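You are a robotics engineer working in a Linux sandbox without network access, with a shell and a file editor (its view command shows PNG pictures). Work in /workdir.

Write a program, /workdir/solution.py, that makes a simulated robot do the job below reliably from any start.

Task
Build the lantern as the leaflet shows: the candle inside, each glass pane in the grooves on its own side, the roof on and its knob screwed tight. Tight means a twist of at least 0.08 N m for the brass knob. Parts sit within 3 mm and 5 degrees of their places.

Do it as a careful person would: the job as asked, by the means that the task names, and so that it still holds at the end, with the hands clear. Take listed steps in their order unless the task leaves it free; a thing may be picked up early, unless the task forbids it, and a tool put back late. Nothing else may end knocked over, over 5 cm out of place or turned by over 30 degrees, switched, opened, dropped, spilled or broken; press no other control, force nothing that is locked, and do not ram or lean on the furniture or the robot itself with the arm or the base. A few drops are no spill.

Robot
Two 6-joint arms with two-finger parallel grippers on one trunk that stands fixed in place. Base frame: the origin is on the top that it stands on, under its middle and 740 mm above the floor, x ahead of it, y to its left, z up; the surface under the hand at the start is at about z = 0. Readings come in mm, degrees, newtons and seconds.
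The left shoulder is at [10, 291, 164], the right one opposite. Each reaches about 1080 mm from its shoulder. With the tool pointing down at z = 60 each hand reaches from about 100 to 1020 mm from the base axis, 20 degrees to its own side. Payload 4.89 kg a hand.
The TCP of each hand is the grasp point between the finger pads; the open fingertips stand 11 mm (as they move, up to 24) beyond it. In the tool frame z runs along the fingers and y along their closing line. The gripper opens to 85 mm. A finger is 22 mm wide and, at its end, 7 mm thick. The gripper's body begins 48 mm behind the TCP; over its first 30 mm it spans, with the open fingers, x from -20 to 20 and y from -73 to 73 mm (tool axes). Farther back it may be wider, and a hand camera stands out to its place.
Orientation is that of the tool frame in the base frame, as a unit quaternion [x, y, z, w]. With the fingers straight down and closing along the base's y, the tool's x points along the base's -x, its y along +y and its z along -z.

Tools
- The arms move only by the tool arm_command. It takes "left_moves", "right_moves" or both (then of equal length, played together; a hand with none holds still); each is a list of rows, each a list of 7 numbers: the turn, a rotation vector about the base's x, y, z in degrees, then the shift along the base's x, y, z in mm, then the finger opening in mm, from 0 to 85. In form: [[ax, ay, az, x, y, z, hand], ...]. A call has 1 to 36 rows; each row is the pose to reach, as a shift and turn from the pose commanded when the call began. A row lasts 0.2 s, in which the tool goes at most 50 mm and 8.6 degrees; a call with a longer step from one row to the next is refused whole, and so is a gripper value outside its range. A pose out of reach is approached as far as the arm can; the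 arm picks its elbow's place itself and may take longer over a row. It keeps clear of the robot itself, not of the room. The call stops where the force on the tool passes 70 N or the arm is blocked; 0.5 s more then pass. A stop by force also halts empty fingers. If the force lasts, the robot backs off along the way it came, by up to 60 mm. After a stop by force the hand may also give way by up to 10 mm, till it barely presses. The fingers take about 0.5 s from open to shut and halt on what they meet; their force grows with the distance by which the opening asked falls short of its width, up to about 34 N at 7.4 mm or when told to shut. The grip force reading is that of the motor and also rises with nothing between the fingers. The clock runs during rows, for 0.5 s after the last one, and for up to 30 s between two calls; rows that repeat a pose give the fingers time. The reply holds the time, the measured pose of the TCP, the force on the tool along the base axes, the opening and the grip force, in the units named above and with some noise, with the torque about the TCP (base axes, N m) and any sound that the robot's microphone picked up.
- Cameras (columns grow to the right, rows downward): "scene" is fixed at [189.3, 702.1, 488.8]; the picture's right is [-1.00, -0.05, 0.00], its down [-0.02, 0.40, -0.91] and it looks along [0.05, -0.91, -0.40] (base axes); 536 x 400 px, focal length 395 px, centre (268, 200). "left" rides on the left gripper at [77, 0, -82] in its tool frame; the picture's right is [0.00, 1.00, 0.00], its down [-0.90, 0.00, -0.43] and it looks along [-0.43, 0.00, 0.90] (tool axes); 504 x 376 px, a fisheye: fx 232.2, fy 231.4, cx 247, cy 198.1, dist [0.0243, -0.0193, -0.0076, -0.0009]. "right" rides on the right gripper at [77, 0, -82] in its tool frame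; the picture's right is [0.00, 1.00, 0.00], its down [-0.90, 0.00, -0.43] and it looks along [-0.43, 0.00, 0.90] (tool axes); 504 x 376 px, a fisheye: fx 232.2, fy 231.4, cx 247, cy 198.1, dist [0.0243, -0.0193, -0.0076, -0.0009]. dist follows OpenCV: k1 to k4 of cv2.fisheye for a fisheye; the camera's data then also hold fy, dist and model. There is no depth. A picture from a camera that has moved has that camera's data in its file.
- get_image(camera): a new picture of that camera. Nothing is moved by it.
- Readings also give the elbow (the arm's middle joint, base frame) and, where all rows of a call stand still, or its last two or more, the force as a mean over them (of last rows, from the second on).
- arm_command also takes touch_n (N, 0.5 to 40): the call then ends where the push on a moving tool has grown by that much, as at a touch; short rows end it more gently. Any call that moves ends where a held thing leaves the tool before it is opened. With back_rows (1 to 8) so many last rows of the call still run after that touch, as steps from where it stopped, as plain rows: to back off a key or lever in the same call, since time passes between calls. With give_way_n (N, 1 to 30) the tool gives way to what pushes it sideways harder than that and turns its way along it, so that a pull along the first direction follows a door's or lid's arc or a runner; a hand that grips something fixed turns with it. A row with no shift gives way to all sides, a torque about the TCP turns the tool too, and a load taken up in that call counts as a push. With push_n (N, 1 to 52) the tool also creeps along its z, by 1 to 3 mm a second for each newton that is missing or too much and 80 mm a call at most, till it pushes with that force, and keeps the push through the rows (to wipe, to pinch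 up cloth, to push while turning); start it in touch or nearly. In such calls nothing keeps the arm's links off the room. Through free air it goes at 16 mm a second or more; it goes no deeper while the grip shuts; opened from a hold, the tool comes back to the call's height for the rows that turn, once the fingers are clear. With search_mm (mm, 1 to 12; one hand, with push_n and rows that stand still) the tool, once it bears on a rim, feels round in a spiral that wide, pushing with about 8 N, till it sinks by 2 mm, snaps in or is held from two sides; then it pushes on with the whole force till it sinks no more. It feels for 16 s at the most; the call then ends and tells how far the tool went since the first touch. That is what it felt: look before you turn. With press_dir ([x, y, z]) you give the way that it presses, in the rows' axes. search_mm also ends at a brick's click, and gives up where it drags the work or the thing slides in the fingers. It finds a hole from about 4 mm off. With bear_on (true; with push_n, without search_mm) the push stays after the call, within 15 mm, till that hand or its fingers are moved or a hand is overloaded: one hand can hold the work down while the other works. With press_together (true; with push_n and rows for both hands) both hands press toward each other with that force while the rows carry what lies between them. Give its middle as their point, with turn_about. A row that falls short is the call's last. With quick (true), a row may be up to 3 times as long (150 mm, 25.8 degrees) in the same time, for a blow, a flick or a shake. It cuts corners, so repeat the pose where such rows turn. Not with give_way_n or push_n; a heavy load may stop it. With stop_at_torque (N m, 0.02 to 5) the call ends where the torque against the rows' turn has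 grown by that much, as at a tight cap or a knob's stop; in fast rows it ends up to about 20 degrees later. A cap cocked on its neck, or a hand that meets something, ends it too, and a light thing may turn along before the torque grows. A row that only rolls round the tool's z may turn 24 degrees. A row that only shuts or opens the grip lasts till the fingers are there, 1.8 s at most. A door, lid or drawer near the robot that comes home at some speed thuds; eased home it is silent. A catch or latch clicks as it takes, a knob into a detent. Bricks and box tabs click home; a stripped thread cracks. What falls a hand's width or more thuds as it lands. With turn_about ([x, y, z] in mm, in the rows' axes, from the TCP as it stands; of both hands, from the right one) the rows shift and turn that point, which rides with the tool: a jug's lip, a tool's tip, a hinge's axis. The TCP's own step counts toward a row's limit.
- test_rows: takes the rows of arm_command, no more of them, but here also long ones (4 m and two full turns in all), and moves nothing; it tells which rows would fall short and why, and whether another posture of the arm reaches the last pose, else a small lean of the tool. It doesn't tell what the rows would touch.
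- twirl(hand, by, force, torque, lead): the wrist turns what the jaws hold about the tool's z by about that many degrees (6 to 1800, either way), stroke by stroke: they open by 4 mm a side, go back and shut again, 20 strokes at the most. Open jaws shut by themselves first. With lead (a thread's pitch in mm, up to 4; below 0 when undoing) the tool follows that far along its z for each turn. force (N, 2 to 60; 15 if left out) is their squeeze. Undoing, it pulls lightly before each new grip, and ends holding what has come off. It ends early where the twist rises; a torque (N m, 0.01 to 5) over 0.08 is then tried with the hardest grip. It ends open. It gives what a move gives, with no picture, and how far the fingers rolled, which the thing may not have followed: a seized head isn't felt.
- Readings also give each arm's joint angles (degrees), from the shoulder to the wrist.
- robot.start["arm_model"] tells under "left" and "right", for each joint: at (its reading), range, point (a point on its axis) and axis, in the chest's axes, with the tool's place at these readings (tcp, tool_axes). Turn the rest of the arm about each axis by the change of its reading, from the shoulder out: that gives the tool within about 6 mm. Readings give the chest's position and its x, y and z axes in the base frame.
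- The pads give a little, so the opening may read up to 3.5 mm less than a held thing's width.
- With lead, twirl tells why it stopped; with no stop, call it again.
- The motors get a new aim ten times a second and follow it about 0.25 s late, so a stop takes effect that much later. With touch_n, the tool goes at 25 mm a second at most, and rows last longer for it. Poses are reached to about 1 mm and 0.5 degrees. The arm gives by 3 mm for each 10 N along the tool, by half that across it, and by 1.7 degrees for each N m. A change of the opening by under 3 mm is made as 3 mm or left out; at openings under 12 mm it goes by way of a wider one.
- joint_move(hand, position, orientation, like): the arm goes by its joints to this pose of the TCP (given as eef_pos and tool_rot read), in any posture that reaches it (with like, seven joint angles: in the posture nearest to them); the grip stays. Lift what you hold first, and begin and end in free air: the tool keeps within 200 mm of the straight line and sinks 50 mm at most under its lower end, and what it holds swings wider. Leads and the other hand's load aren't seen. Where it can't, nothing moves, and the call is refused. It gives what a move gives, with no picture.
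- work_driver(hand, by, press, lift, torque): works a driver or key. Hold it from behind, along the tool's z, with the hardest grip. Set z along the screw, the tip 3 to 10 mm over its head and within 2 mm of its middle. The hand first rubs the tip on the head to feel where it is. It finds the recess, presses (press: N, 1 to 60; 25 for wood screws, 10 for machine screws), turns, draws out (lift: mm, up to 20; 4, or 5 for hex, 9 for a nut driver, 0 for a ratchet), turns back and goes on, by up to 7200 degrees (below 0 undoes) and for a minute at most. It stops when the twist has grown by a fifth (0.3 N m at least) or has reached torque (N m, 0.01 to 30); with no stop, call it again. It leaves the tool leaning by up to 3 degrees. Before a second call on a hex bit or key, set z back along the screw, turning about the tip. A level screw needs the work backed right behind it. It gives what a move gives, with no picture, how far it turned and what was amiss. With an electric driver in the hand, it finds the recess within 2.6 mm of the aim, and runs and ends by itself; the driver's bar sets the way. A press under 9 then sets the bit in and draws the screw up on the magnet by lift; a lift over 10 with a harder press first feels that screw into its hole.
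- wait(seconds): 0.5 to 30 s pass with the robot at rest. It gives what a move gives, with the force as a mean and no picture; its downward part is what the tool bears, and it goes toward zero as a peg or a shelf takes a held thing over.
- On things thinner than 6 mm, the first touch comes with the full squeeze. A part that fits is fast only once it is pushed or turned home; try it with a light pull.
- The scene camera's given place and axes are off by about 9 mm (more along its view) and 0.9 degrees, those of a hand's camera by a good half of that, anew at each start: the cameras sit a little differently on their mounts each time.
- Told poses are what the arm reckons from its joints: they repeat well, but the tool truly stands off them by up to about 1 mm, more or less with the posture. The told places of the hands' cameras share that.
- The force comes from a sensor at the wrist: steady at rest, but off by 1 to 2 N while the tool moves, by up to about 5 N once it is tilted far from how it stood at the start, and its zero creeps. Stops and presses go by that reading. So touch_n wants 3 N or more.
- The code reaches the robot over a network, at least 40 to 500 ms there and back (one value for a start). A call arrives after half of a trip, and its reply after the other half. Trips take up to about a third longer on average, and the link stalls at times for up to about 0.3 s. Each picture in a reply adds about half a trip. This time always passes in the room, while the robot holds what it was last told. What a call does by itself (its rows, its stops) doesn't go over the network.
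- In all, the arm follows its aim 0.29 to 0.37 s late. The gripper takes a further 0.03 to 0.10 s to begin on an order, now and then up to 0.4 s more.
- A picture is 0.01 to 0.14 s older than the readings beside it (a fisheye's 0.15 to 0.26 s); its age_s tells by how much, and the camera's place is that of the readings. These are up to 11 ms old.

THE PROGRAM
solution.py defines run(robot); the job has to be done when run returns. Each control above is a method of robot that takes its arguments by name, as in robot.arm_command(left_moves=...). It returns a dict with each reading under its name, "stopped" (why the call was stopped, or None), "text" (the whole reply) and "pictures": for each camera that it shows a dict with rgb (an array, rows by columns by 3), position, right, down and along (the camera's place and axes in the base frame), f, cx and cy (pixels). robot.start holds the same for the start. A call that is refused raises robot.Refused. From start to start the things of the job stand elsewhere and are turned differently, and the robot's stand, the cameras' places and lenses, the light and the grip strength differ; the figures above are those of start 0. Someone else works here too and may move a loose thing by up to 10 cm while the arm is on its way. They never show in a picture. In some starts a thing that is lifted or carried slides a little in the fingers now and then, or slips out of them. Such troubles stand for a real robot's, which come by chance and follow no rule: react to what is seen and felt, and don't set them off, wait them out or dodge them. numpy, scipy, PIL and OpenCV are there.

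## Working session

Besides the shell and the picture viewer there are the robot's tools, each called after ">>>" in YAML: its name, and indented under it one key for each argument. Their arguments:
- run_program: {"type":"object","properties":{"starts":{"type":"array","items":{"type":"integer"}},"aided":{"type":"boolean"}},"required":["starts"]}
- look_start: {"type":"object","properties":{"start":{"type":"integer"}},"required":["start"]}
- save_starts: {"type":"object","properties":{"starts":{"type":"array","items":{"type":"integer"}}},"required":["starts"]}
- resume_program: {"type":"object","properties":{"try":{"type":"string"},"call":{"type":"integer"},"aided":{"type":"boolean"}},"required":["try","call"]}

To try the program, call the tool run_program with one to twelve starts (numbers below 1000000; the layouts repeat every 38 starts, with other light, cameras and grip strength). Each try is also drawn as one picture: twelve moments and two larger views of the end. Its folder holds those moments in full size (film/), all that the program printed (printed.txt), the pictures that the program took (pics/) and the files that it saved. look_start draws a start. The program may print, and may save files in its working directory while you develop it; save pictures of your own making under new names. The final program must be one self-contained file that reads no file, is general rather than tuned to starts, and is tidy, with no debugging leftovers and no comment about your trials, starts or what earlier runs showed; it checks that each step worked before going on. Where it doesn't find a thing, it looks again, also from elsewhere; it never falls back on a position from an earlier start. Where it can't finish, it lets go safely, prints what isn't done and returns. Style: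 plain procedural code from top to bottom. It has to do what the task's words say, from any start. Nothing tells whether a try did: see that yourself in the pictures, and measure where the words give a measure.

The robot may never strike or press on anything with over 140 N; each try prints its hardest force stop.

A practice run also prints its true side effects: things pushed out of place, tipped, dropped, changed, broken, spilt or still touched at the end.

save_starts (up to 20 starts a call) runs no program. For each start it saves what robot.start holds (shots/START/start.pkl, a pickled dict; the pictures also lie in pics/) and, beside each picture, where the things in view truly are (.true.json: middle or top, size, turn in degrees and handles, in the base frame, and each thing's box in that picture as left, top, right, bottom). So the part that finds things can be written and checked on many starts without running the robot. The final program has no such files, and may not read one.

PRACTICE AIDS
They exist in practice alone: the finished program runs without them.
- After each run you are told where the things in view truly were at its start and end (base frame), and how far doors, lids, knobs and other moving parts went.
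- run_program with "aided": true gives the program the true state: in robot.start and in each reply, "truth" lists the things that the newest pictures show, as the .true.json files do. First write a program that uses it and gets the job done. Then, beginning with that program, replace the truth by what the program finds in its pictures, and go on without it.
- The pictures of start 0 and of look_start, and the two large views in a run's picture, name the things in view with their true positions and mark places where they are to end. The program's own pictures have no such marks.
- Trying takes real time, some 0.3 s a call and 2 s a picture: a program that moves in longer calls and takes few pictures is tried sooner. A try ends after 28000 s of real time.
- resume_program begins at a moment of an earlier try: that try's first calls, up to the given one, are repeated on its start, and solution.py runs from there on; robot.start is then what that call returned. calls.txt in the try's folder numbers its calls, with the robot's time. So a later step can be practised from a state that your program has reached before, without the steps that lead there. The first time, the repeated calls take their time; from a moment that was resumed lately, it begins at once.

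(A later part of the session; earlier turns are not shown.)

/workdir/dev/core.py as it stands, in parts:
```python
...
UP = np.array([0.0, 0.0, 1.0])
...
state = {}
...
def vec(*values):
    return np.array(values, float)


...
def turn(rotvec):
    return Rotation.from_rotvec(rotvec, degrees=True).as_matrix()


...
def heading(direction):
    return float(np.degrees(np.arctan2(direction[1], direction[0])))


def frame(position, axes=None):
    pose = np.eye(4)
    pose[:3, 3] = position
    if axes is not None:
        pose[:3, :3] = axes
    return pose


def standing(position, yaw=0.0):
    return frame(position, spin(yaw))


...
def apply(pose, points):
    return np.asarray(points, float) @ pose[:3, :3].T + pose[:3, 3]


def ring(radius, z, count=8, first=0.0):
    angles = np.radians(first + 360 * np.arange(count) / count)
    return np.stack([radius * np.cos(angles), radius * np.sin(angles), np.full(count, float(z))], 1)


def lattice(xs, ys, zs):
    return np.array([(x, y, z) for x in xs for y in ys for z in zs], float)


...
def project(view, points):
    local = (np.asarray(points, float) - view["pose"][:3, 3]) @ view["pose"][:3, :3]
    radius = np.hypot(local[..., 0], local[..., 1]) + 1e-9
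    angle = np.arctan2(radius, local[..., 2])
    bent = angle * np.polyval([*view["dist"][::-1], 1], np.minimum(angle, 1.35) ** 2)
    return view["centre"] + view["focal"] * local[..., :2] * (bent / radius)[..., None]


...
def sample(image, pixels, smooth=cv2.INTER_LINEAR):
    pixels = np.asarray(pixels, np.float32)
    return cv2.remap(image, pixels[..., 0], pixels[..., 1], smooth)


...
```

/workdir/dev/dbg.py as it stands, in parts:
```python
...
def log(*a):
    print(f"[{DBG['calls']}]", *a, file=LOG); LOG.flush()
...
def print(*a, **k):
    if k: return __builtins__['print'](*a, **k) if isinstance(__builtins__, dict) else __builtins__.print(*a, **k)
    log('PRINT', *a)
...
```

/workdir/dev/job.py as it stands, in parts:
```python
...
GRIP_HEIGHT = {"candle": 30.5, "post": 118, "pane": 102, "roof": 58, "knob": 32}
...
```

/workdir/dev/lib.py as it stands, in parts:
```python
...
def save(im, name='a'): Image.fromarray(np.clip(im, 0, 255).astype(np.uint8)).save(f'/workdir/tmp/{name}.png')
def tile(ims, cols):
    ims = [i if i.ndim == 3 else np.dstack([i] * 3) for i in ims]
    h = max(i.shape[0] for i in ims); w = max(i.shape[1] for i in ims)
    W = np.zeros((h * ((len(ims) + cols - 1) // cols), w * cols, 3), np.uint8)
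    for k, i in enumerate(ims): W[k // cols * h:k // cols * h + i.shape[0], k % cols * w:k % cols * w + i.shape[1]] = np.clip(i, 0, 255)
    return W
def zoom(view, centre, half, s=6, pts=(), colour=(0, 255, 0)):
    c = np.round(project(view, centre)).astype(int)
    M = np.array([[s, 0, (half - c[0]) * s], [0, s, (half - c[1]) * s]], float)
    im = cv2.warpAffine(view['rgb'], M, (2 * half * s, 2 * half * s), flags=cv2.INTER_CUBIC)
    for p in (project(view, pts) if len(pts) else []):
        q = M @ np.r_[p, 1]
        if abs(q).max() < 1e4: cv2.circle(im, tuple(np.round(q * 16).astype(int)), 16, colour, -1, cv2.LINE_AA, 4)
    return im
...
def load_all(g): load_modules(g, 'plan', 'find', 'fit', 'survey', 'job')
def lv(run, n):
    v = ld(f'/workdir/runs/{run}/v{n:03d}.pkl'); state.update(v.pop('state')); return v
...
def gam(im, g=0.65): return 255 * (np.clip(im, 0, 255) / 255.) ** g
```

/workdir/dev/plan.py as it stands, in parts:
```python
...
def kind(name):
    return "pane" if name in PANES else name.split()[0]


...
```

```bash
cd /workdir; cut -c1-200 runs/019_start10/log.txt | sed 's/T\[[^]]*\]//'
```

```text
[3]   fit knob v[201] s4 q[0.93] d[-1.86 -0.13  0.  ] r[0. 0. 0.] [401.98 -45.41   0.  ] y0.00 l[0. 0.] | err [-1.  -0.4  0. ] yaw 0.0 tilt 0
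[6] down 32 0 r t717.2 p[401.4, -45.5, 31.6] F[0.4, -0.3, 0.5]  gap 46.1 [('brass knob', [403.0, -45.0, 13.0], 6.0, 0)]
[8] shut r t718.8 p[401.4, -45.5, 31.7] F[0.5, -0.7, 0.7]  gap 26.1 [('brass knob', [403.0, -44.0, 13.0], 7.0, 0)]
[10] lift r t721.0 p[401.0, -45.8, 56.1] F[0.2, -0.4, -1.5]  gap 26.1 [('brass knob', [402.0, -44.0, 37.0], 7.0, 0)]
[12] up r t723.0 p[401.1, -45.8, 251.9] F[0.5, -0.1, -1.1]  gap 26.1 [('brass knob', [402.0, -45.0, 233.0], 7.0, 0)]
[14] over r t725.6 p[301.2, -95.8, 252.1] F[0.7, -0.1, -0.6]  gap 26.1 [('brass knob', [303.0, -96.0, 233.0], -53.0, 1)]
[16] wait r t736.3 p[301.3, -95.8, 252.0] F[0.4, -0.2, -0.4]  gap 26.1 [('brass knob', [303.0, -96.0, 233.0], -53.0, 1)]
[19] back r t741.0 p[401.2, -46.1, 39.6] F[0.3, -0.3, -0.3]  gap 26.1 [('brass knob', [402.0, -45.0, 21.0], 7.0, 0)]
[21] touch r t744.0 p[401.1, -45.4, 31.9] F[0.1, -0.7, 1.0]  gap 26.1 [('brass knob', [402.0, -44.0, 13.0], 7.0, 0)]
[24] free r t746.8 p[404.0, -45.5, 84.0] F[0.0, -0.2, -0.3]  gap 44.7 [('brass knob', [402.0, -44.0, 13.0], 7.0, 0)]
[26]   fit knob v[202] s4 q[0.98] d[-0.8   0.67  0.  ] r[0. 0. 0.] [401.18 -44.74   0.  ] y0.00 l[0. 0.] | err [-0.8 -0.7  0. ] yaw 0.0 tilt 0
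[29] down 26 0 r t752.0 p[401.0, -44.8, 26.3] F[0.5, -0.1, 0.1]  gap 44.7 [('brass knob', [402.0, -44.0, 13.0], 7.0, 0)]
[31] shut r t753.5 p[401.0, -44.8, 26.4] F[0.5, -0.2, 0.2]  gap 25.5 [('brass knob', [402.0, -44.0, 13.0], 7.0, 1)]
[33] lift r t755.7 p[401.8, -45.3, 50.2] F[-0.2, -0.5, -1.2]  gap 25.5 [('brass knob', [402.0, -44.0, 37.0], 7.0, 1)]
[35] up r t757.8 p[400.7, -45.3, 246.1] F[0.1, -0.5, -0.9]  gap 25.5 [('brass knob', [402.0, -44.0, 233.0], 7.0, 1)]
[37] over r t760.3 p[300.8, -94.7, 246.4] F[0.6, -0.4, -0.9]  gap 25.5 [('brass knob', [302.0, -95.0, 233.0], -53.0, 1)]
[39] wait r t771.0 p[300.9, -94.7, 246.3] F[0.7, -0.1, -0.8]  gap 25.5 [('brass knob', [302.0, -95.0, 233.0], -53.0, 1)]
[42] back r t775.8 p[401.2, -45.4, 34.0] F[0.4, 0.0, -0.4]  gap 25.5 [('brass knob', [402.0, -44.0, 21.0], 7.0, 1)]
[44] touch r t778.5 p[401.1, -45.3, 26.2] F[0.6, -0.1, 0.7]  gap 25.5 [('brass knob', [402.0, -44.0, 13.0], 7.0, 1)]
[47] free r t781.4 p[404.1, -45.0, 84.2] F[0.4, -0.3, -0.2]  gap 44.7 [('brass knob', [402.0, -44.0, 13.0], 7.0, 0)]
[49]   fit knob v[203] s4 q[0.91] d[-0.18 -0.02  0.  ] r[0. 0. 0.] [401.   -44.76   0.  ] y0.00 l[0. 0.] | err [-1.  -0.8  0. ] yaw 0.0 tilt 0
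[52] down 32 23 r t786.5 p[401.2, -44.1, 32.0] F[0.2, 0.1, 0.6]  gap 44.7 [('brass knob', [402.0, -44.0, 13.0], 7.0, 0)]
[54] shut r t788.3 p[401.2, -44.0, 32.1] F[0.2, -0.2, 0.9]  gap 26.1 [('brass knob', [402.0, -44.0, 13.0], 7.0, 0)]
[56] lift r t790.5 p[400.9, -44.4, 56.3] F[0.2, -0.4, -0.9]  gap 26.1 [('brass knob', [401.0, -44.0, 37.0], 7.0, 0)]
[58] up r t792.5 p[400.7, -44.7, 252.6] F[0.6, -0.4, -1.0]  gap 26.1 [('brass knob', [401.0, -44.0, 234.0], 7.0, 0)]
[60] over r t795.1 p[300.9, -94.0, 251.9] F[0.7, 0.1, -0.3]  gap 26.1 [('brass knob', [301.0, -94.0, 233.0], -53.0, 0)]
[62] wait r t805.8 p[301.0, -94.0, 251.9] F[1.0, 0.0, -0.4]  gap 26.1 [('brass knob', [302.0, -94.0, 233.0], -53.0, 0)]
[65] back r t810.5 p[400.6, -44.5, 40.0] F[-0.1, -0.5, -0.5]  gap 26.1 [('brass knob', [401.0, -44.0, 21.0], 7.0, 0)]
[67] touch r t813.3 p[401.0, -44.5, 32.0] F[0.4, -0.3, 1.0]  gap 26.1 [('brass knob', [401.0, -44.0, 13.0], 7.0, 0)]
[70] free r t816.4 p[403.8, -45.0, 83.9] F[0.3, -0.3, 0.1]  gap 45.2 [('brass knob', [401.0, -44.0, 13.0], 7.0, 0)]
[72]   fit knob v[204] s4 q[0.98] d[-0.92 -0.45  0.  ] r[0. 0. 0.] [400.08 -45.21   0.  ] y0.00 l[0. 0.] | err [-0.9 -1.2  0. ] yaw 0.0 tilt 0
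[75] down 26 23 r t821.5 p[400.1, -45.5, 25.7] F[0.5, -0.4, 0.4]  gap 45.2 [('brass knob', [401.0, -44.0, 13.0], 7.0, 0)]
[77] shut r t823.1 p[400.0, -45.5, 25.8] F[-0.1, -0.3, 0.7]  gap 25.5 [('brass knob', [401.0, -44.0, 13.0], 7.0, 0)]
[79] lift r t825.3 p[400.5, -45.9, 50.1] F[0.2, 0.0, -0.9]  gap 25.5 [('brass knob', [402.0, -45.0, 37.0], 7.0, 0)]
[81] up r t827.3 p[399.7, -45.4, 245.9] F[0.4, -0.3, -0.9]  gap 25.5 [('brass knob', [401.0, -44.0, 233.0], 7.0, 0)]
[83] over r t829.9 p[300.3, -95.2, 245.9] F[0.7, 0.3, -0.6]  gap 25.5 [('brass knob', [302.0, -96.0, 233.0], -52.0, 0)]
[85] wait r t840.6 p[300.5, -95.1, 245.9] F[0.7, 0.3, -0.5]  gap 25.5 [('brass knob', [302.0, -95.0, 233.0], -52.0, 0)]
[88] back r t845.3 p[399.9, -45.3, 33.8] F[0.8, -0.4, 0.0]  gap 25.5 [('brass knob', [401.0, -44.0, 21.0], 8.0, 0)]
[90] touch r t848.3 p[400.0, -45.2, 26.0] F[0.4, -0.1, 0.8]  gap 25.5 [('brass knob', [401.0, -44.0, 13.0], 8.0, 0)]
[93] free r t851.1 p[404.0, -45.4, 83.7] F[0.6, -0.3, -0.1]  gap 44.7 [('brass knob', [401.0, -44.0, 13.0], 8.0, 0)]
[95]   fit knob v[205] s4 q[0.9] d[0.2  0.64 0.  ] r[0. 0. 0.] [400.28 -44.57   0.  ] y0.00 l[0. 0.] | err [-0.7 -0.6  0. ] yaw 0.0 tilt 0
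[99] down 32 0 r t857.6 p[400.5, -43.5, 32.3] F[0.4, 0.0, 0.8]  gap 44.7 [('brass knob', [401.0, -44.0, 13.0], 8.0, 0)]
[101] shut r t859.2 p[400.5, -43.5, 32.4] F[0.0, 0.1, 0.8]  gap 26.1 [('brass knob', [401.0, -43.0, 13.0], 8.0, 1)]
[103] lift r t861.4 p[400.1, -44.0, 56.2] F[0.4, -0.4, -0.7]  gap 26.1 [('brass knob', [400.0, -43.0, 37.0], 8.0, 1)]
[105] up r t863.4 p[399.6, -43.9, 252.4] F[0.1, -0.1, -0.6]  gap 26.1 [('brass knob', [400.0, -44.0, 233.0], 8.0, 1)]
[107] over r t866.0 p[300.3, -93.8, 251.9] F[0.8, 0.3, -0.4]  gap 26.1 [('brass knob', [301.0, -94.0, 232.0], -52.0, 1)]
[109] wait r t876.7 p[300.4, -93.8, 251.9] F[0.6, -0.2, -0.3]  gap 26.1 [('brass knob', [301.0, -94.0, 232.0], -52.0, 1)]
[112] back r t881.4 p[400.3, -43.6, 40.1] F[0.3, -0.1, -0.2]  gap 26.1 [('brass knob', [401.0, -43.0, 21.0], 8.0, 0)]
[114] touch r t884.1 p[400.3, -43.7, 32.4] F[0.2, 0.2, 0.7]  gap 26.1 [('brass knob', [401.0, -43.0, 13.0], 8.0, 0)]
[117] free r t886.9 p[403.2, -45.1, 84.3] F[0.5, 0.1, 0.1]  gap 44.7 [('brass knob', [401.0, -43.0, 13.0], 8.0, 0)]
```

```bash
cd /workdir; cat > dev/t.py <<'E'
from lib import *
load_all(globals())
cols=[]
L=[('018_start10',n) for n in (55,56,57,62,63,64,68,69,70,74,75,76)]+[('018_start53',n) for n in (48,49,50,68,69,70,74,75,76)]
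for run,n in L:
    v=lv(run,n); name=list(v['load'])[0]; p=v['load'][name]
    s=1 if apply(np.linalg.inv(p),v['pose'][:3,3])[0]>0 else -1
    col=[]
    for c in ((41*s,0,0),(41*s,0,108),(-41*s,0,108)):
        z=zoom(v,apply(p,c),22,6,[apply(p,np.array(c)+[0,y,0]) for y in (-3.5,3.5)]); col.append(gam(z[:,132-45:132+45],0.8))
    cols.append(np.concatenate(col,0))
save(tile(cols,21))
E
python dev/t.py
```

```text
(no output)
```

View /workdir/tmp/a.png

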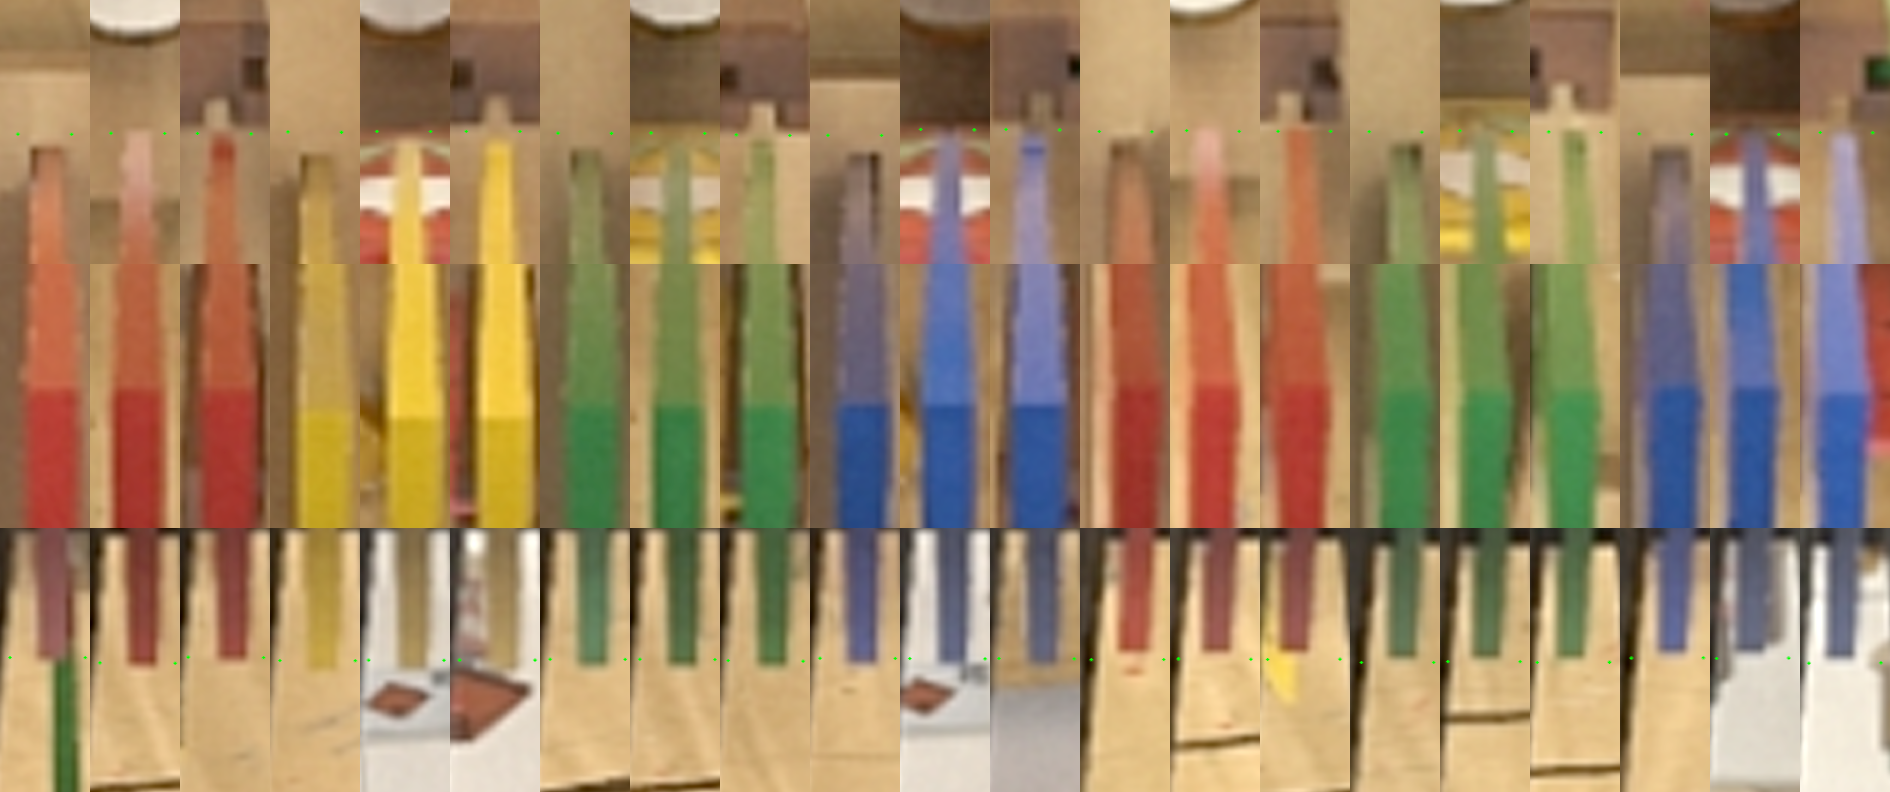

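```bash
cd /workdir; cat > dev/t.py <<'E'
from lib import *
load_all(globals())
ENDS = {"post": (8, 2.5, 130, (-6, -4.5, 4.5, 6)), "pane": (41, 0, 108, (-0.6, 0, 0.6))}

def fit_ends(view, name, pose, about, spread):
    half, foot, top, across = ENDS[kind(name)]
    eye = apply(np.linalg.inv(pose), view["pose"][:3, 3])
    facing = pose @ standing([0, 0, 0], 90 * round(heading(eye) / 90))
    trials = lattice(*(np.linspace(-2.5 * s, 2.5 * s, n) for s, n in zip(spread, (21, 61, 81))))
    sine, cosine = np.sin(np.radians(trials[:, 2])), np.cos(np.radians(trials[:, 2]))
    light = np.log(view["rgb"].astype(np.float32) + 20)
    score = -0.1 * ((trials / spread) ** 2).sum(1)
    offsets = np.arange(-30, 30, 0.25)
    prof=[]
    for x, z in ((half, foot), (half, top), (-half, top)):
        pixels = project(view, apply(facing, lattice([x], across, [z])))
        profile = sample(light, pixels[:, None] + offsets[:, None] * [0, 1], cv2.INTER_CUBIC).mean(0)
        change = np.linalg.norm(cv2.GaussianBlur(profile[8:] - profile[:-8], (1, 9), 2), axis=1)
        a, b, c = apply(np.linalg.inv(about) @ facing, [x, 0, z])
        moved = np.stack([trials[:, 0] + a * cosine + c * sine, b + 0 * sine, trials[:, 1] + c * cosine - a * sine], 1)
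        rows = project(view, apply(about, moved))[:, 1] - pixels[:, 1].mean()
        f=np.interp(rows, offsets[4:-4], change / (change + 0.25), 0, 0)
        score += f; prof.append((f,rows,change))
    k=np.argmax(score); x, z, pitch = trials[k]
    return about @ frame([x, 0, z], turn([0, pitch, 0])) @ np.linalg.inv(about) @ pose, trials[k], [p[0][k] for p in prof], prof, k

TN = {'post': 'grooved post', 'pane': 'glass pane'}
H={'post': 65, 'pane': 54}
if __name__=='__main__':
  for s in map(int,sys.argv[2:]):
    run=f'018_start{s}'; last=None; cnt=0
    for f in sorted(glob.glob(f'/workdir/runs/{run}/v*.pkl')):
        n=int(f[-7:-4]); v=lv(run,n)
        if not v['load']: last=None; continue
        name=list(v['load'])[0]; pose=v['load'][name]
        if kind(name)!=sys.argv[1]: continue
        if name!=last: print(f'\n{s} {name:7s}',end=''); cnt=0; g0=np.linalg.inv(pose)@v['tool']
        cnt+=1; last=name
        if cnt>3: continue
        pose=v['tool']@np.linalg.inv(g0)
        y=v['tool'][:3,1]; about=frame(apply(pose,UP*(GRIP_HEIGHT[kind(name)]-8)), np.stack([np.cross(y,UP),y,UP],1))
        new,d,q,_,_=fit_ends(v,name,pose,about,vec(1.2,4,3) if cnt>1 else vec(1.2,0.7,0.3))
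        c=apply(new,UP*H[kind(name)])
        T=[t for t in v['truth'] if t['name']==TN[kind(name)]]
        t=min(T,key=lambda t:np.linalg.norm(c-t['centre']))
        e=(c-t['centre'])@about[:3,:3]
        print(f" {np.round(d,1)} q{np.round(np.array(q)*10).astype(int)} e{e[0]:.1f},{e[2]:.1f} t{t['tilt']}",end=' |')
E
python dev/t.py pane 10 50 51 52 53 54; python dev/t.py post 10 50 51 52 53 54
```

```text
10 red     [ 0.3 -0.2 -0.4] q[6 6 7] e0.2,-0.6 t0 | [-0.6  0.7  0. ] q[6 6 8] e-0.8,0.6 t0 | [-0.3  0.3 -0.2] q[7 5 8] e-0.0,0.2 t0 |
10 yellow  [ 1.8 -0.1 -0.3] q[6 5 6] e0.6,-0.5 t0 | [ 0.   2.7 -0.2] q[8 7 8] e-1.5,2.3 t0 | [ 0.6  1.3 -0.2] q[5 7 8] e-0.2,0.8 t0 |
10 green   [ 1.2 -0.1 -0.2] q[6 5 8] e1.1,-0.7 t0 | [0.  1.  0.6] q[6 6 8] e-0.7,0.1 t0 | [0.6 0.3 0. ] q[6 6 8] e0.1,-0.4 t0 |
10 blue    [ 1.2 -0.3 -0.3] q[6 6 8] e0.8,-0.7 t0 | [0.3 0.3 0.2] q[8 7 8] e-1.1,-0.5 t0 | [0.3 0.7 0. ] q[7 7 6] e-0.9,0.3 t0 |
50 red     [-0.9  0.  -0.3] q[6 6 7] e0.6,0.2 t0 | [-1.2 -4.3 -0.2] q[6 7 6] e-0.8,-0.7 t0 | [0.3 1.3 1.1] q[6 3 8] e-0.0,5.2 t1 |
51 red     [-0.3 -0.2 -0.2] q[6 6 7] e1.8,-0.5 t0 | [-0.6  0.   0. ] q[6 6 8] e1.1,-0.0 t1 | [-0.6  0.   0. ] q[4 6 6] e0.9,-0.5 t1 |
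51 yellow  [ 1.5 -0.1 -0.1] q[7 4 2] e3.6,-6.4 t0 | [0.  3.  0.6] q[7 5 3] e1.2,-3.5 t0 | [0.6 2.  0.6] q[5 6 3] e1.5,-4.5 t1 |
52 red     [-0.9 -0.5 -0.2] q[5 4 6] e1.0,-0.7 t0 | [-0.9 -1.3  0. ] q[6 6 4] e-0.1,-1.5 t0 | [-0.6 -1.7 -0.6] q[4 6 7] e1.3,-1.5 t1 |
52 yellow  [ 0.3 -0.2 -0.2] q[6 5 5] e1.5,-0.2 t0 | [-0.6  0.7  0.2] q[8 3 7] e0.5,1.0 t0 | [-0.6  0.  -0.2] q[6 3 6] e1.2,-0.2 t0 |
52 green   [-0.3 -0.2 -0.2] q[1 5 3] e-0.0,-0.0 t0 | [ 0.3 -0.3 -0.4] q[7 6 6] e0.9,-0.6 t0 | [ 0.6 -0.7 -0.2] q[4 6 6] e0.5,-0.5 t1 |
52 blue    [ 0.6 -0.5 -0.2] q[6 6 7] e1.5,-0.6 t0 | [-0.3 -4.7  0.2] q[6 4 7] e-0.7,0.1 t1 | [ 0.3 -5.  -0.2] q[6 6 7] e-0.4,-1.0 t0 |
53 red     [ 0.  -0.6 -0.2] q[6 5 8] e1.4,-0.5 t0 | [-0.3 -0.7 -0.2] q[5 5 8] e0.6,-0.3 t0 | [-0.3 -0.7 -0.2] q[6 5 8] e0.3,-0.2 t0 |
53 yellow  [ 1.5  0.1 -0.1] q[6 4 3] e3.3,-5.9 t0 | [-0.9  5.7 -0.2] q[8 6 7] e-0.0,-0.5 t0 | [-0.9  5.7  0. ] q[7 7 7] e-0.6,-0.6 t2 |
53 green   [ 0.3 -0.5 -0.2] q[5 4 8] e0.9,-0.6 t0 | [-0.6  0.   0.4] q[6 5 8] e0.2,-0.3 t0 | [-0.3 -0.3  0. ] q[7 5 8] e0.0,-0.8 t0 |
53 blue    [ 0.3 -0.5 -0.3] q[6 6 7] e1.1,-0.3 t0 | [ 0.  -0.7  0. ] q[7 6 8] e0.1,-0.8 t0 | [ 0.  -0.7  0. ] q[7 6 8] e0.4,-0.6 t0 |
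54 red     [ 0.  -0.4 -0.2] q[6 3 6] e1.1,-0.7 t0 | [-0.9 -0.3  0.2] q[5 6 6] e0.9,-0.6 t0 | [-0.6 -0.3  0. ] q[6 5 7] e1.2,-0.8 t0 |
54 yellow  [ 1.5  0.1 -0.1] q[6 4 3] e3.2,-5.8 t0 | [0.9 1.  0.8] q[7 5 2] e2.4,-5.1 t0 | [ 0.3 -2.   4.1] q[7 6 3] e-0.7,-7.6 t0 |
54 green   [ 0.  -0.4 -0.2] q[6 4 7] e1.0,-0.7 t0 | [-0.9 -0.3  0.4] q[5 5 6] e0.6,-1.2 t0 | [-0.6 -0.3  0.2] q[3 6 7] e1.3,-1.4 t1 |
54 blue    [ 2.7  0.5 -0. ] q[6 5 2] e3.7,-5.4 t0 | [ 0.3  5.  -0.2] q[6 6 6] e1.5,-1.2 t0 | [0.3 5.  0. ] q[5 6 6] e1.3,-1.2 t0 |
10 post 1  [ 0.  -0.1 -0. ] q[1 3 6] e-0.4,-0.4 t0 | [ 0.3 -0.3 -0.6] q[8 2 8] e-0.5,-0.2 t0 | [0.3 4.  3.2] q[7 6 8] e-3.4,3.3 t0 |
10 post 2  [0.6 0.2 0.1] q[8 7 8] e1.1,-0.4 t0 | [0.6 0.  0.2] q[7 7 9] e0.3,-0.1 t0 | [ 0.3 -0.3  2.1] q[7 7 8] e-1.7,-0.3 t0 |
10 post 3  [0.3 0.  0.1] q[2 4 8] e-0.6,0.2 t0 | [0.3 0.  0. ] q[7 4 8] e-0.4,0.4 t0 | [ 0.  -0.3  2.4] q[7 5 9] e-2.7,-0.6 t0 |
10 post 4  [0.9 0.2 0. ] q[1 3 8] e-0.2,0.0 t1 | [0.6 0.7 0.2] q[8 7 6] e-0.1,-0.3 t0 | [-0.3  0.7  2.6] q[8 8 4] e-2.4,-0.0 t0 |
50 post 1  [-0.3 -0.3  0. ] q[2 3 6] e-1.1,-0.3 t0 | [ 0.6 -1.   0.4] q[7 5 8] e-0.3,-1.1 t0 | [-0.3 -1.   2.6] q[7 5 8] e-3.2,-1.0 t0 |
50 post 2  [-0.3 -0.4  0. ] q[2 2 5] e-0.5,-0.3 t0 | [ 0.3 -1.   0. ] q[8 4 9] e0.4,-1.2 t0 | [ 0.  -1.3  3.2] q[8 5 9] e-1.8,-0.7 t0 |
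50 post 3  [-0.3 -0.4 -0. ] q[4 3 8] e1.0,-0.1 t0 | [ 0.3 -1.   0.4] q[7 4 8] e0.0,-0.8 t0 | [ 0.6 -1.3  1.1] q[8 5 8] e-0.6,-0.5 t0 |
50 post 4  [-0.3  0.1  0. ] q[3 3 8] e-1.0,0.0 t0 | [ 0.6 -0.7  0.6] q[8 8 3] e0.2,0.6 t1 | [ 0.6 -0.7  0.8] q[8 8 3] e0.3,1.4 t1 |
51 post 1  [ 1.5  0.1 -0.2] q[2 4 8] e0.3,-0.4 t0 | [0.6 1.  0. ] q[8 7 8] e0.6,0.6 t2 | [ 0.6 -0.3  0. ] q[8 7 8] e0.7,0.9 t0 |
51 post 2  [ 0.3 -0.2  0. ] q[1 4 7] e0.4,-0.6 t0 | [ 0.3 -0.3  0.2] q[8 5 9] e0.7,-0.4 t0 | [ 0.3 -0.3  0.9] q[8 5 9] e-0.6,-0.7 t0 |
51 post 3  [0.  0.1 0.1] q[2 4 8] e0.3,0.0 t0 | [ 0.3 -0.3  0. ] q[8 4 9] e-0.1,-0.5 t0 | [ 0.3 -0.3  0.8] q[8 6 8] e-0.4,-0.8 t0 |
51 post 4  [-0.3 -0.1  0.1] q[1 4 8] e-0.3,-0.2 t0 | [ 0.6 -1.   0.4] q[8 6 7] e0.6,-0.8 t0 | [ 0.3 -0.7  0.2] q[9 6 7] e0.5,-0.5 t0 |
52 post 1  [-0.3 -0.4  0. ] q[2 4 5] e0.9,-0.4 t0 | [ 0.3 -1.   0. ] q[6 4 8] e0.5,-1.1 t0 | [ 0.3 -1.   0.8] q[7 4 8] e-0.3,-1.8 t0 |
52 post 2  [-0.9 -0.4  0. ] q[1 3 6] e-0.2,-0.3 t0 | [ 0.3 -1.3  0. ] q[8 5 8] e0.4,-1.2 t0 | [ 0.3 -1.3  0.4] q[7 5 8] e-0.8,-1.2 t0 |
52 post 3  [-0.3 -0.3  0.1] q[2 3 8] e-0.8,-0.2 t0 | [ 0.  -2.7  0. ] q[7 4 7] e0.4,-0.4 t0 | [ 0.3 -3.   0.6] q[8 5 7] e-0.1,-1.3 t0 |
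52 post 4  [-0.3 -0.2 -0. ] q[2 0 6] e-1.0,-6.5 t0 | [ 0.3 -1.  -0.4] q[8 7 5] e0.7,-1.0 t2 | [ 0.3 -1.  -0.2] q[8 8 5] e0.7,-0.4 t0 |
53 post 1  [ 0.9  0.  -0.2] q[2 4 3] e0.4,0.1 t0 | [ 0.6 -0.3  0. ] q[8 4 8] e-0.4,-0.0 t0 | [ 0.6 -0.3  0.8] q[9 4 8] e-1.1,-0.2 t0 |
53 post 2  [ 0.6  0.  -0. ] q[2 6 7] e-0.2,0.3 t0 | [-0.6 -1.3 -0.4] q[8 7 8] e-1.0,-0.1 t0 | [-0.3 -1.7 -0.4] q[8 7 8] e-1.0,-0.1 t0 |
53 post 3  [0.3 0.1 0. ] q[3 3 8] e-0.8,0.1 t0 | [ 0.   0.  -0.2] q[7 3 8] e-0.6,-0.1 t0 | [0.3 0.  1.1] q[8 4 8] e-2.0,0.2 t0 |
53 post 4  [ 0.  -0.4  0. ] q[3 4 7] e-1.5,-0.0 t0 | [ 0.3 -0.7  0. ] q[8 7 4] e1.4,-0.4 t0 | [-0.6 -1.   3.8] q[8 8 8] e-3.0,0.0 t0 |
54 post 1  [ 0.9 -0.2 -0.2] q[3 6 7] e1.0,-0.3 t0 | [-0.3 -2.  -0.6] q[7 6 8] e0.2,-0.6 t0 | [-0.3 -2.  -0.6] q[8 7 8] e0.7,-1.1 t0 |
54 post 2  [-0.3 -0.3  0. ] q[2 2 8] e-0.1,-0.4 t0 | [ 0.3 -0.7  0.2] q[8 4 7] e0.7,-0.7 t0 | [ 0.  -1.   1.7] q[8 4 8] e-1.2,-0.6 t0 |
54 post 3  [-0.3 -0.4  0. ] q[3 5 4] e0.1,-0.6 t0 | [ 0.  -1.  -0.2] q[7 3 8] e0.7,-0.8 t0 | [ 0.  -1.3  1.5] q[8 4 8] e-0.4,-1.8 t0 |
54 post 4  [ 0.3 -0.1  0.1] q[2 5 8] e0.7,-0.2 t0 | [ 0.3 -2.3 -0.2] q[7 7 7] e1.3,-0.4 t0 | [ 0.3 -2.3 -0.2] q[8 7 7] e0.8,-0.8 t0 |
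```

```bash
cd /workdir; python - <<'E'
s=open('dev/t.py').read()
s=s.replace("change / (change + 0.25)","np.sqrt(change / (change.max() + 0.05))")
s=s.replace("score = -0.1 * ((trials / spread) ** 2).sum(1)","score = -0.1 * ((trials / spread) ** 2).sum(1) + 0.2*np.exp(-((trials[:,1:]/[1.5,0.7])**2).sum(1))")
s=s.replace("vec(1.2,0.7,0.3)","vec(1.2,0.7,0.02)")
s=s.replace("        c=apply(new,UP*H","        g0=np.linalg.inv(new)@v['tool']\n        c=apply(new,UP*H")
open('dev/t.py','w').write(s)
E
python dev/t.py pane 10 50 51 52 53 54; python dev/t.py post 10 50 53 54
```

```text
10 red     [ 0.  0. -0.] q[4 9 9] e-0.3,-0.4 t0 | [-0.3  0.3  0. ] q[4 9 9] e-0.5,0.3 t0 | [ 0.   0.  -0.2] q[8 9 9] e-0.0,0.2 t0 |
10 yellow  [ 1.8 -0.1 -0. ] q[5 8 9] e0.4,-0.6 t0 | [-0.9  0.3  0.2] q[ 8 10  7] e-0.8,-0.1 t0 | [ 0.   0.7 -0.4] q[ 6 10  9] e0.1,0.3 t0 |
10 green   [ 1.2 -0.1 -0. ] q[7 8 6] e0.9,-0.6 t0 | [-0.3  0.   0. ] q[3 9 8] e0.6,-1.0 t0 | [-0.3  0.3  0. ] q[6 9 9] e0.1,-0.5 t0 |
10 blue    [ 0.6  0.1 -0. ] q[ 3 10 10] e-0.0,-0.3 t0 | [-0.3  0.3  0.2] q[10 10  9] e-1.1,-0.4 t0 | [0. 0. 0.] q[ 9 10  9] e-1.0,0.0 t0 |
50 red     [-0.9 -0.1 -0. ] q[5 8 8] e0.4,0.1 t0 | [-1.5 -0.7 -0.6] q[ 5  9 10] e-1.7,2.9 t0 | [-0.9  2.7 -0.8] q[ 8 10 10] e-1.9,5.7 t1 |
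51 red     [-0.3 -0.2 -0. ] q[6 8 4] e1.6,-0.6 t0 | [-0.6  0.3  0. ] q[5 9 7] e0.8,0.1 t1 | [0.  0.  0.2] q[ 6 10  4] e0.5,-0.4 t1 |
51 yellow  [2.1 0.3 0. ] q[9 9 2] e4.2,-6.1 t0 | [-0.6 -0.7  0.9] q[6 9 2] e2.5,-6.9 t0 | [ 0.3 -0.3  0. ] q[9 9 2] e2.5,-7.2 t1 |
52 red     [-0.9 -0.6 -0. ] q[6 8 9] e0.9,-0.7 t0 | [-0.3 -0.3  0. ] q[6 9 7] e-0.4,-1.0 t0 | [ 0.   0.  -0.2] q[ 6  9 10] e0.4,-0.7 t1 |
52 yellow  [ 0.3 -0.4 -0. ] q[8 9 2] e1.3,-0.3 t0 | [-0.6  0.7  0.2] q[8 8 6] e0.8,0.6 t0 | [-0.3 -0.3 -0.2] q[9 8 3] e1.0,-0.2 t0 |
52 green   [-0.6 -0.2 -0. ] q[1 9 7] e-0.4,-0.0 t0 | [ 0.9 -0.3 -0.2] q[6 9 7] e0.7,-0.7 t0 | [0. 0. 0.] q[7 9 8] e0.2,-0.3 t1 |
52 blue    [ 0.3 -0.4 -0. ] q[5 9 9] e1.0,-0.4 t0 | [-0.6 -4.3  0.2] q[ 6  9 10] e-0.7,0.1 t1 | [ 0.6 -0.3 -0.4] q[9 9 9] e-0.4,-1.0 t0 |
53 red     [ 0.  -0.7 -0. ] q[5 9 9] e1.3,-0.6 t0 | [-0.3  0.   0. ] q[4 9 8] e0.4,-0.4 t0 | [ 0.   0.  -0.2] q[7 9 9] e0.3,-0.2 t0 |
53 yellow  [ 1.8  0.1 -0. ] q[9 8 3] e3.5,-5.8 t0 | [-0.6  1.   0.6] q[7 9 2] e1.6,-5.1 t0 | [-0.3  0.   0.4] q[10 10  2] e0.6,-5.1 t2 |
53 green   [ 0.  -0.4 -0. ] q[4 9 7] e0.4,-0.4 t0 | [-0.6  0.3  0.2] q[4 9 9] e0.3,-0.3 t0 | [ 0.3 -0.3 -0.2] q[9 9 8] e0.0,-0.8 t0 |
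53 blue    [ 0.  -0.4 -0. ] q[ 3  9 10] e0.7,-0.2 t0 | [ 0.  -0.3  0. ] q[ 7  9 10] e0.1,-0.9 t0 | [0. 0. 0.] q[10  9 10] e0.4,-0.7 t0 |
54 red     [ 0.  -0.4 -0. ] q[7 8 5] e1.0,-0.7 t0 | [-0.9  0.   0.2] q[5 9 6] e0.9,-0.6 t0 | [ 0.3  0.  -0.2] q[7 9 9] e1.2,-0.9 t0 |
54 yellow  [ 1.5  0.1 -0. ] q[7 9 2] e3.1,-5.8 t0 | [0.  0.  0.6] q[7 9 2] e3.2,-6.0 t0 | [ 0.  -0.3  0.2] q[7 9 2] e2.9,-5.9 t0 |
54 green   [ 0.  -0.4 -0. ] q[7 8 5] e0.9,-0.7 t0 | [-0.9  0.3  0.2] q[5 9 6] e0.8,-0.9 t0 | [0. 0. 0.] q[4 9 9] e1.0,-1.1 t1 |
54 blue    [3.  0.4 0. ] q[7 9 2] e3.9,-5.6 t0 | [-0.3  0.   0.4] q[5 9 2] e3.5,-5.9 t0 | [0.  0.  0.2] q[7 9 2] e3.3,-5.9 t0 |
10 post 1  [ 0.  -0.1  0. ] q[2 5 8] e-0.4,-0.4 t0 | [ 0.3 -0.3 -0.4] q[ 8  2 10] e-0.7,-0.3 t0 | [0.3 0.  0. ] q[7 3 8] e-0.3,-1.2 t0 |
10 post 2  [0.6 0.  0. ] q[10  4  9] e1.1,-0.5 t0 | [ 0.3 -0.3  0.2] q[7 5 9] e0.6,-0.4 t0 | [ 0.  -0.7  2.2] q[ 5  7 10] e-1.4,-1.0 t0 |
10 post 3  [0. 0. 0.] q[ 2  3 10] e-0.8,0.2 t0 | [ 0.6 -0.3  0. ] q[8 3 9] e-0.1,0.1 t0 | [ 0.3 -0.3  0. ] q[ 6  3 10] e0.1,-1.0 t0 |
10 post 4  [0.9 0.1 0. ] q[ 1  2 10] e-0.2,-0.1 t1 | [0.3 0.  0.2] q[10  7  5] e0.5,-0.9 t0 | [0.3 0.  0.2] q[8 9 3] e1.1,-0.7 t0 |
50 post 1  [-0.6 -0.2  0. ] q[2 3 8] e-1.3,-0.3 t0 | [ 0.6 -0.3  0. ] q[8 4 9] e-0.6,-0.6 t0 | [ 0.3 -0.3  0.2] q[7 4 9] e-0.7,-0.9 t0 |
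50 post 2  [-0.6 -0.3  0. ] q[4 3 7] e-0.7,-0.2 t0 | [ 0.3 -0.3 -0.2] q[10  3 10] e-0.1,-0.9 t0 | [ 0.3 -0.3  0. ] q[ 9  2 10] e0.9,-0.4 t0 |
50 post 3  [-0.6 -0.5  0. ] q[4 2 9] e0.7,-0.1 t0 | [ 0.3 -0.3  0. ] q[ 8  3 10] e-0.3,-0.6 t0 | [-0.3  0.   0.4] q[ 8  3 10] e-1.2,0.0 t0 |
50 post 4  [ 0.  -0.1  0. ] q[ 3  2 10] e-0.7,-0.1 t0 | [0.3 0.  0.4] q[10  9  2] e0.1,1.2 t1 | [0.  0.  0.2] q[ 8 10  2] e0.1,2.0 t1 |
53 post 1  [ 1.2 -0.2 -0. ] q[6 4 5] e0.6,-0.1 t0 | [ 0. -1.  0.] q[10  3 10] e0.2,-0.9 t0 | [-0.3  0.   0.6] q[10  2 10] e-0.7,-1.1 t0 |
53 post 2  [ 0.6 -0.2  0. ] q[5 4 8] e-0.2,0.1 t0 | [ 0.  -1.3  0.4] q[10  6  9] e-0.4,-0.3 t0 | [ 0.3 -0.3  0. ] q[8 4 9] e-0.4,-0.3 t0 |
53 post 3  [0. 0. 0.] q[ 3  2 10] e-1.0,0.0 t0 | [ 0.   0.  -0.2] q[ 8  2 10] e-0.6,-0.1 t0 | [-0.6  0.   0.8] q[10  2 10] e-2.4,0.2 t0 |
53 post 4  [-0.3 -0.2  0. ] q[3 4 9] e-1.8,0.1 t0 | [ 0.6 -0.3  0. ] q[10  8  4] e1.4,-0.3 t0 | [-0.6 -0.7  3.9] q[ 8  7 10] e-2.8,-0.2 t0 |
54 post 1  [-0.6 -0.2  0. ] q[ 2  4 10] e-0.7,-0.3 t0 | [-0.3 -1.  -0.6] q[10  5 10] e-0.4,0.2 t0 | [-0.3  0.  -0.2] q[8 7 9] e-0.0,-0.3 t0 |
54 post 2  [-0.9 -0.2  0. ] q[ 7  1 10] e-0.7,-0.4 t0 | [ 0.6 -0.3 -0.2] q[10  2  9] e0.4,-0.6 t0 | [ 0.  -0.3  1.7] q[ 9  3 10] e-1.3,-0.5 t0 |
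54 post 3  [-0.3 -0.2  0. ] q[3 6 4] e0.1,-0.4 t0 | [ 0.  -0.7 -0.2] q[10  3  9] e0.4,-0.7 t0 | [ 0.  -0.3  1.5] q[ 8  3 10] e-0.5,-1.7 t0 |
54 post 4  [-0.3 -0.1  0. ] q[ 3  3 10] e0.2,-0.2 t0 | [-0.6 -2.3 -0.9] q[9 6 9] e0.7,-0.5 t0 | [-0.3  0.3 -0.2] q[8 6 9] e0.0,-0.6 t0 |
```

```bash
cd /workdir; cat > dev/t2.py <<'E'
from t import *
cols=[]
L=[('018_start50',n) for n in (48,49,50,51,52)]+[('018_start52',n) for n in (48,49,50,54,55,56,79,80,81,82)]+[('018_start51',n) for n in (56,57,58)]
last=None
for run,n in L:
    v=lv(run,n); name=list(v['load'])[0]; p=v['load'][name]
    if (run,name)!=last: g0=np.linalg.inv(p)@v['tool']
    last=(run,name); p=v['tool']@np.linalg.inv(g0)
    s=1 if apply(np.linalg.inv(p),v['pose'][:3,3])[0]>0 else -1
    col=[]
    for c in ((41*s,0,0),(41*s,0,108),(-41*s,0,108)):
        z=zoom(v,apply(p,c),22,6,[apply(p,np.array(c)+[0,y,0]) for y in (-3.5,0,3.5)]); col.append(gam(z[:,132-45:132+45],0.8))
    cols.append(np.concatenate(col,0))
save(tile(cols,18))
E
python dev/t2.py
```

```text
(no output)
```

View /workdir/tmp/a.png

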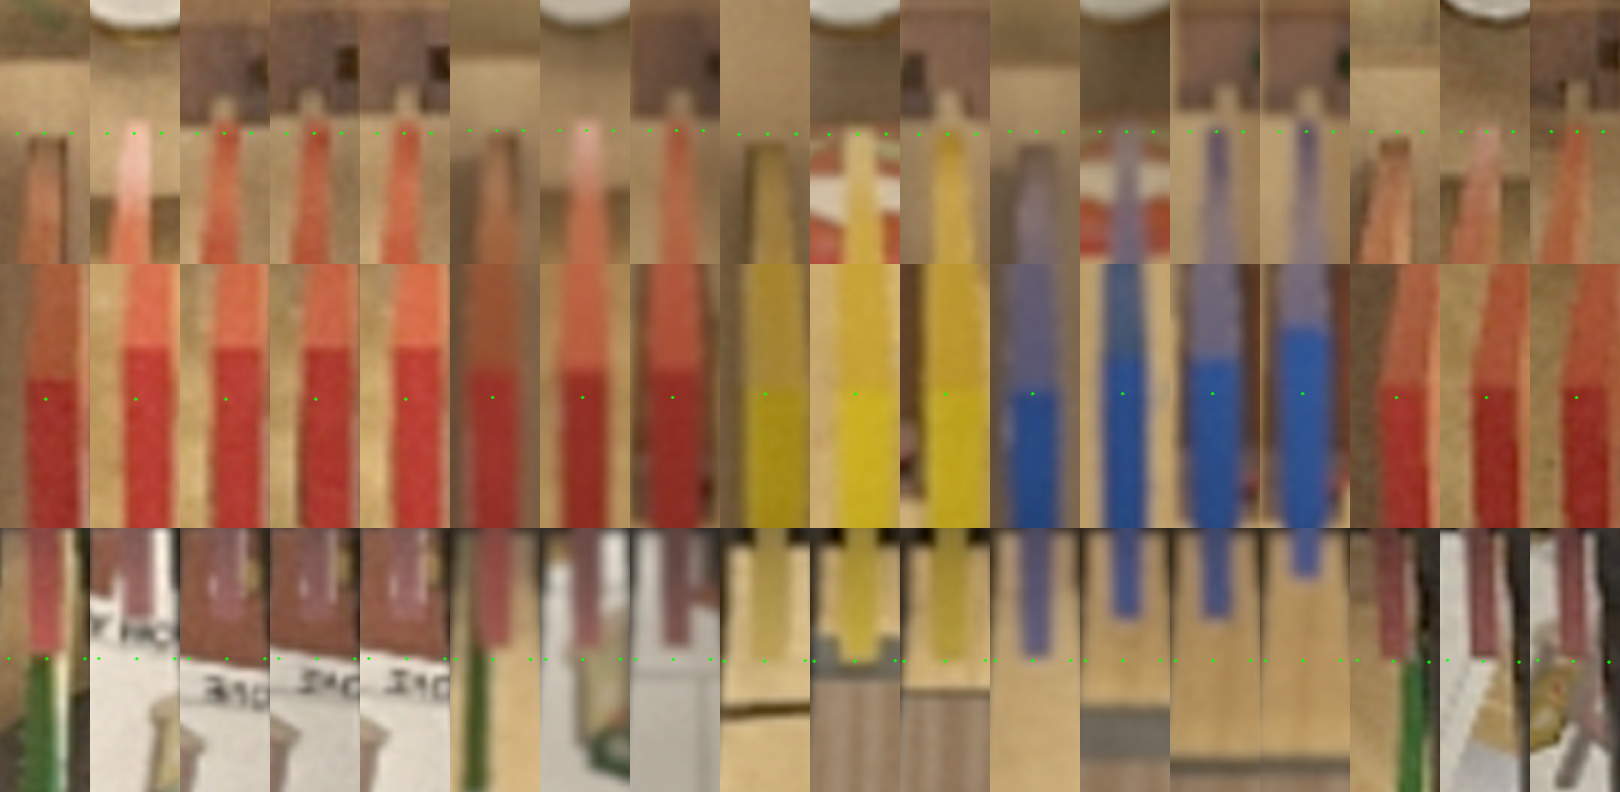

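```bash
cd /workdir; for s in 51 52 54; do echo == $s; grep -B5 -E "PRINT (post|green|blue: the blue is not w)" runs/018_start$s/log.txt | cut -c1-190 | grep -v peck | head -24; done
```

```text
== 51
[239] TAKE post 4 cpu 42
[243]   found post 4 score 0.82 moved 4.1 q0.77 [ 376.58 -211.38    6.  ] y41.70 l[0. 0.] | err [ 2.6 -0.4  0. ] yaw -43.3 tilt 0
[243]   fit post 4 v[41] s2 q[0.79] d[-0.01 -0.05  0.  ] r[0.   0.   0.02] [ 376.54 -211.4     6.  ] y-48.28 l[0. 0.] | err [ 2.5 -0.4 -0. ] yaw -43.3 tilt 0
[247]   fit post 4 v[41, 42] s3 q[0.79 0.6 ] d[-0.02  0.14  0.  ] r[ 0.    0.   -0.63] [ 376.63 -211.3     6.  ] y-48.92 l[0. 0.] | err [ 2.6 -0.3 -0. ] yaw -43.9 tilt 0
[247]   grooves [0.13 0.28 0.86 0.68]
[250] PRINT post 4: the post 4 is not between the fingers
== 52
[307]   fit yellow v[57] s2 q[0.94] d[-0. -0.  0.] r[-0.    0.    0.88] [279.64  66.88  22.  ] y-88.01 l[0. 0.] | err [-0.4 -1.1 -0. ] yaw -0.0 tilt 0
[307] TAKE green cpu 47
[313]   found green score 0.74 moved 10.5 q0.73 [187.68 415.53   0.12] y105.48 l[2.41 1.06] | err [-6.1  1.5 -5.9] yaw -0.5 tilt 2
[313]   fit green v[58] s2 q[0.8] d[ 0.27 -0.22  0.  ] r[ 2.45  0.   -0.55] [187.82 415.85   0.12] y104.93 l[2.36 0.64] | err [-6.   1.5 -5.9] yaw -1.1 tilt 2
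[317]   fit green v[58, 59] s3 q[0.79 0.  ] d[0.03 0.23 0.  ] r[0.18 0.   0.22] [187.58 415.82   0.13] y105.15 l[2.54 0.69] | err [-6.   1.5 -5.9] yaw -0.8 tilt 2
[317] PRINT green: the green is not where it was
--
[376]   fit green v[70] s2 q[0.32] d[-0.   -0.07  0.  ] r[ 0.13  0.   -0.21] [232.21 111.88  22.  ] y1.73 l[ 0.   -0.13] | err [ 0.2  0.8 -0. ] yaw -0.3 tilt 0
[376] TAKE blue cpu 57
[380]   found blue score 0.48 moved 4.8 q0.08 [29.65 -0.83 -0.02] y131.41 l[-1.08 -1.22] | err [-206.4  -24.   -22. ] yaw 39.4 tilt 0
[380]   fit blue v[71] s2 q[0.07] d[-0.48  1.19  0.  ] r[ 0.46  0.   -1.71] [29.06 -1.98 -0.02] y129.70 l[0.35 0.3 ] | err [-205.6  -23.7  -22. ] yaw 37.7 tilt 0
[380] PRINT blue: the blue is not where it was
== 54
[150] TAKE post 3 cpu 40
[154]   found post 3 score 0.76 moved 4.0 q0.80 [ 392.08 -199.55    6.  ] y46.73 l[0. 0.] | err [ 4.1 -0.6 -0. ] yaw -39.3 tilt 0
[154]   fit post 3 v[34] s2 q[0.8] d[-0.   -0.01  0.  ] r[0.   0.   0.09] [ 392.07 -199.56    6.  ] y-43.18 l[0. 0.] | err [ 4.1 -0.6  0. ] yaw -39.2 tilt 0
[158]   fit post 3 v[34, 35] s3 q[0.8  0.76] d[-0.19 -0.51  0.  ] r[0.  0.  1.8] [ 391.58 -199.8     6.  ] y-41.38 l[0. 0.] | err [ 3.6 -0.8  0. ] yaw -37.4 tilt 0
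[158]   grooves [0.07 0.21 0.75 0.24]
[158] PRINT post 3: cannot tell where a post's grooves are
--
[208]   fit post 3 v[46] s2 q[0.97] d[0.24 0.02 0.  ] r[0.   0.   0.16] [ 227.69 -117.98    4.  ] y50.60 l[0. 0.] | err [-0.3  1.  -0. ] yaw 0.6 tilt 0
[208] TAKE post 4 cpu 53
[212]   found post 4 score 0.71 moved 1.9 q0.78 [ 389.27 -200.05    6.  ] y111.73 l[0. 0.] | err [ 1.3 -1.   0. ] yaw 25.7 tilt 0
[212]   fit post 4 v[47] s2 q[0.77] d[ 0.   -0.02  0.  ] r[0.   0.   0.12] [ 389.28 -200.04    6.  ] y111.86 l[0. 0.] | err [ 1.3 -1.   0. ] yaw 25.9 tilt 0
[216]   fit post 4 v[47, 48] s3 q[0.76 0.27] d[ 0.03 -0.01  0.  ] r[0.   0.   0.67] [ 389.28 -200.01    6.  ] y112.53 l[0. 0.] | err [ 1.3 -1.   0. ] yaw 26.5 tilt 0
[216] PRINT post 4: the post 4 is not where it was
```

```bash
cd /workdir; cat > dev/t2.py <<'E'
from lib import *
load_all(globals())
ims=[]
for run,name,ns in (('018_start51','post 4',(41,42)),('018_start54','post 3',(34,35)),('018_start54','post 4',(47,48)),('018_start10','post 2',(35,36))):
    for n in ns:
        v=lv(run,n+ (n==ns[0])); p=state['things'][name]; v=lv(run,n)
        ims.append(gam(zoom(v,apply(p,100*UP),50,4,apply(p,ring(11.3,130,4,45)))))
save(tile(ims,4))
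E
python dev/t2.py
```

```text
(no output)
```

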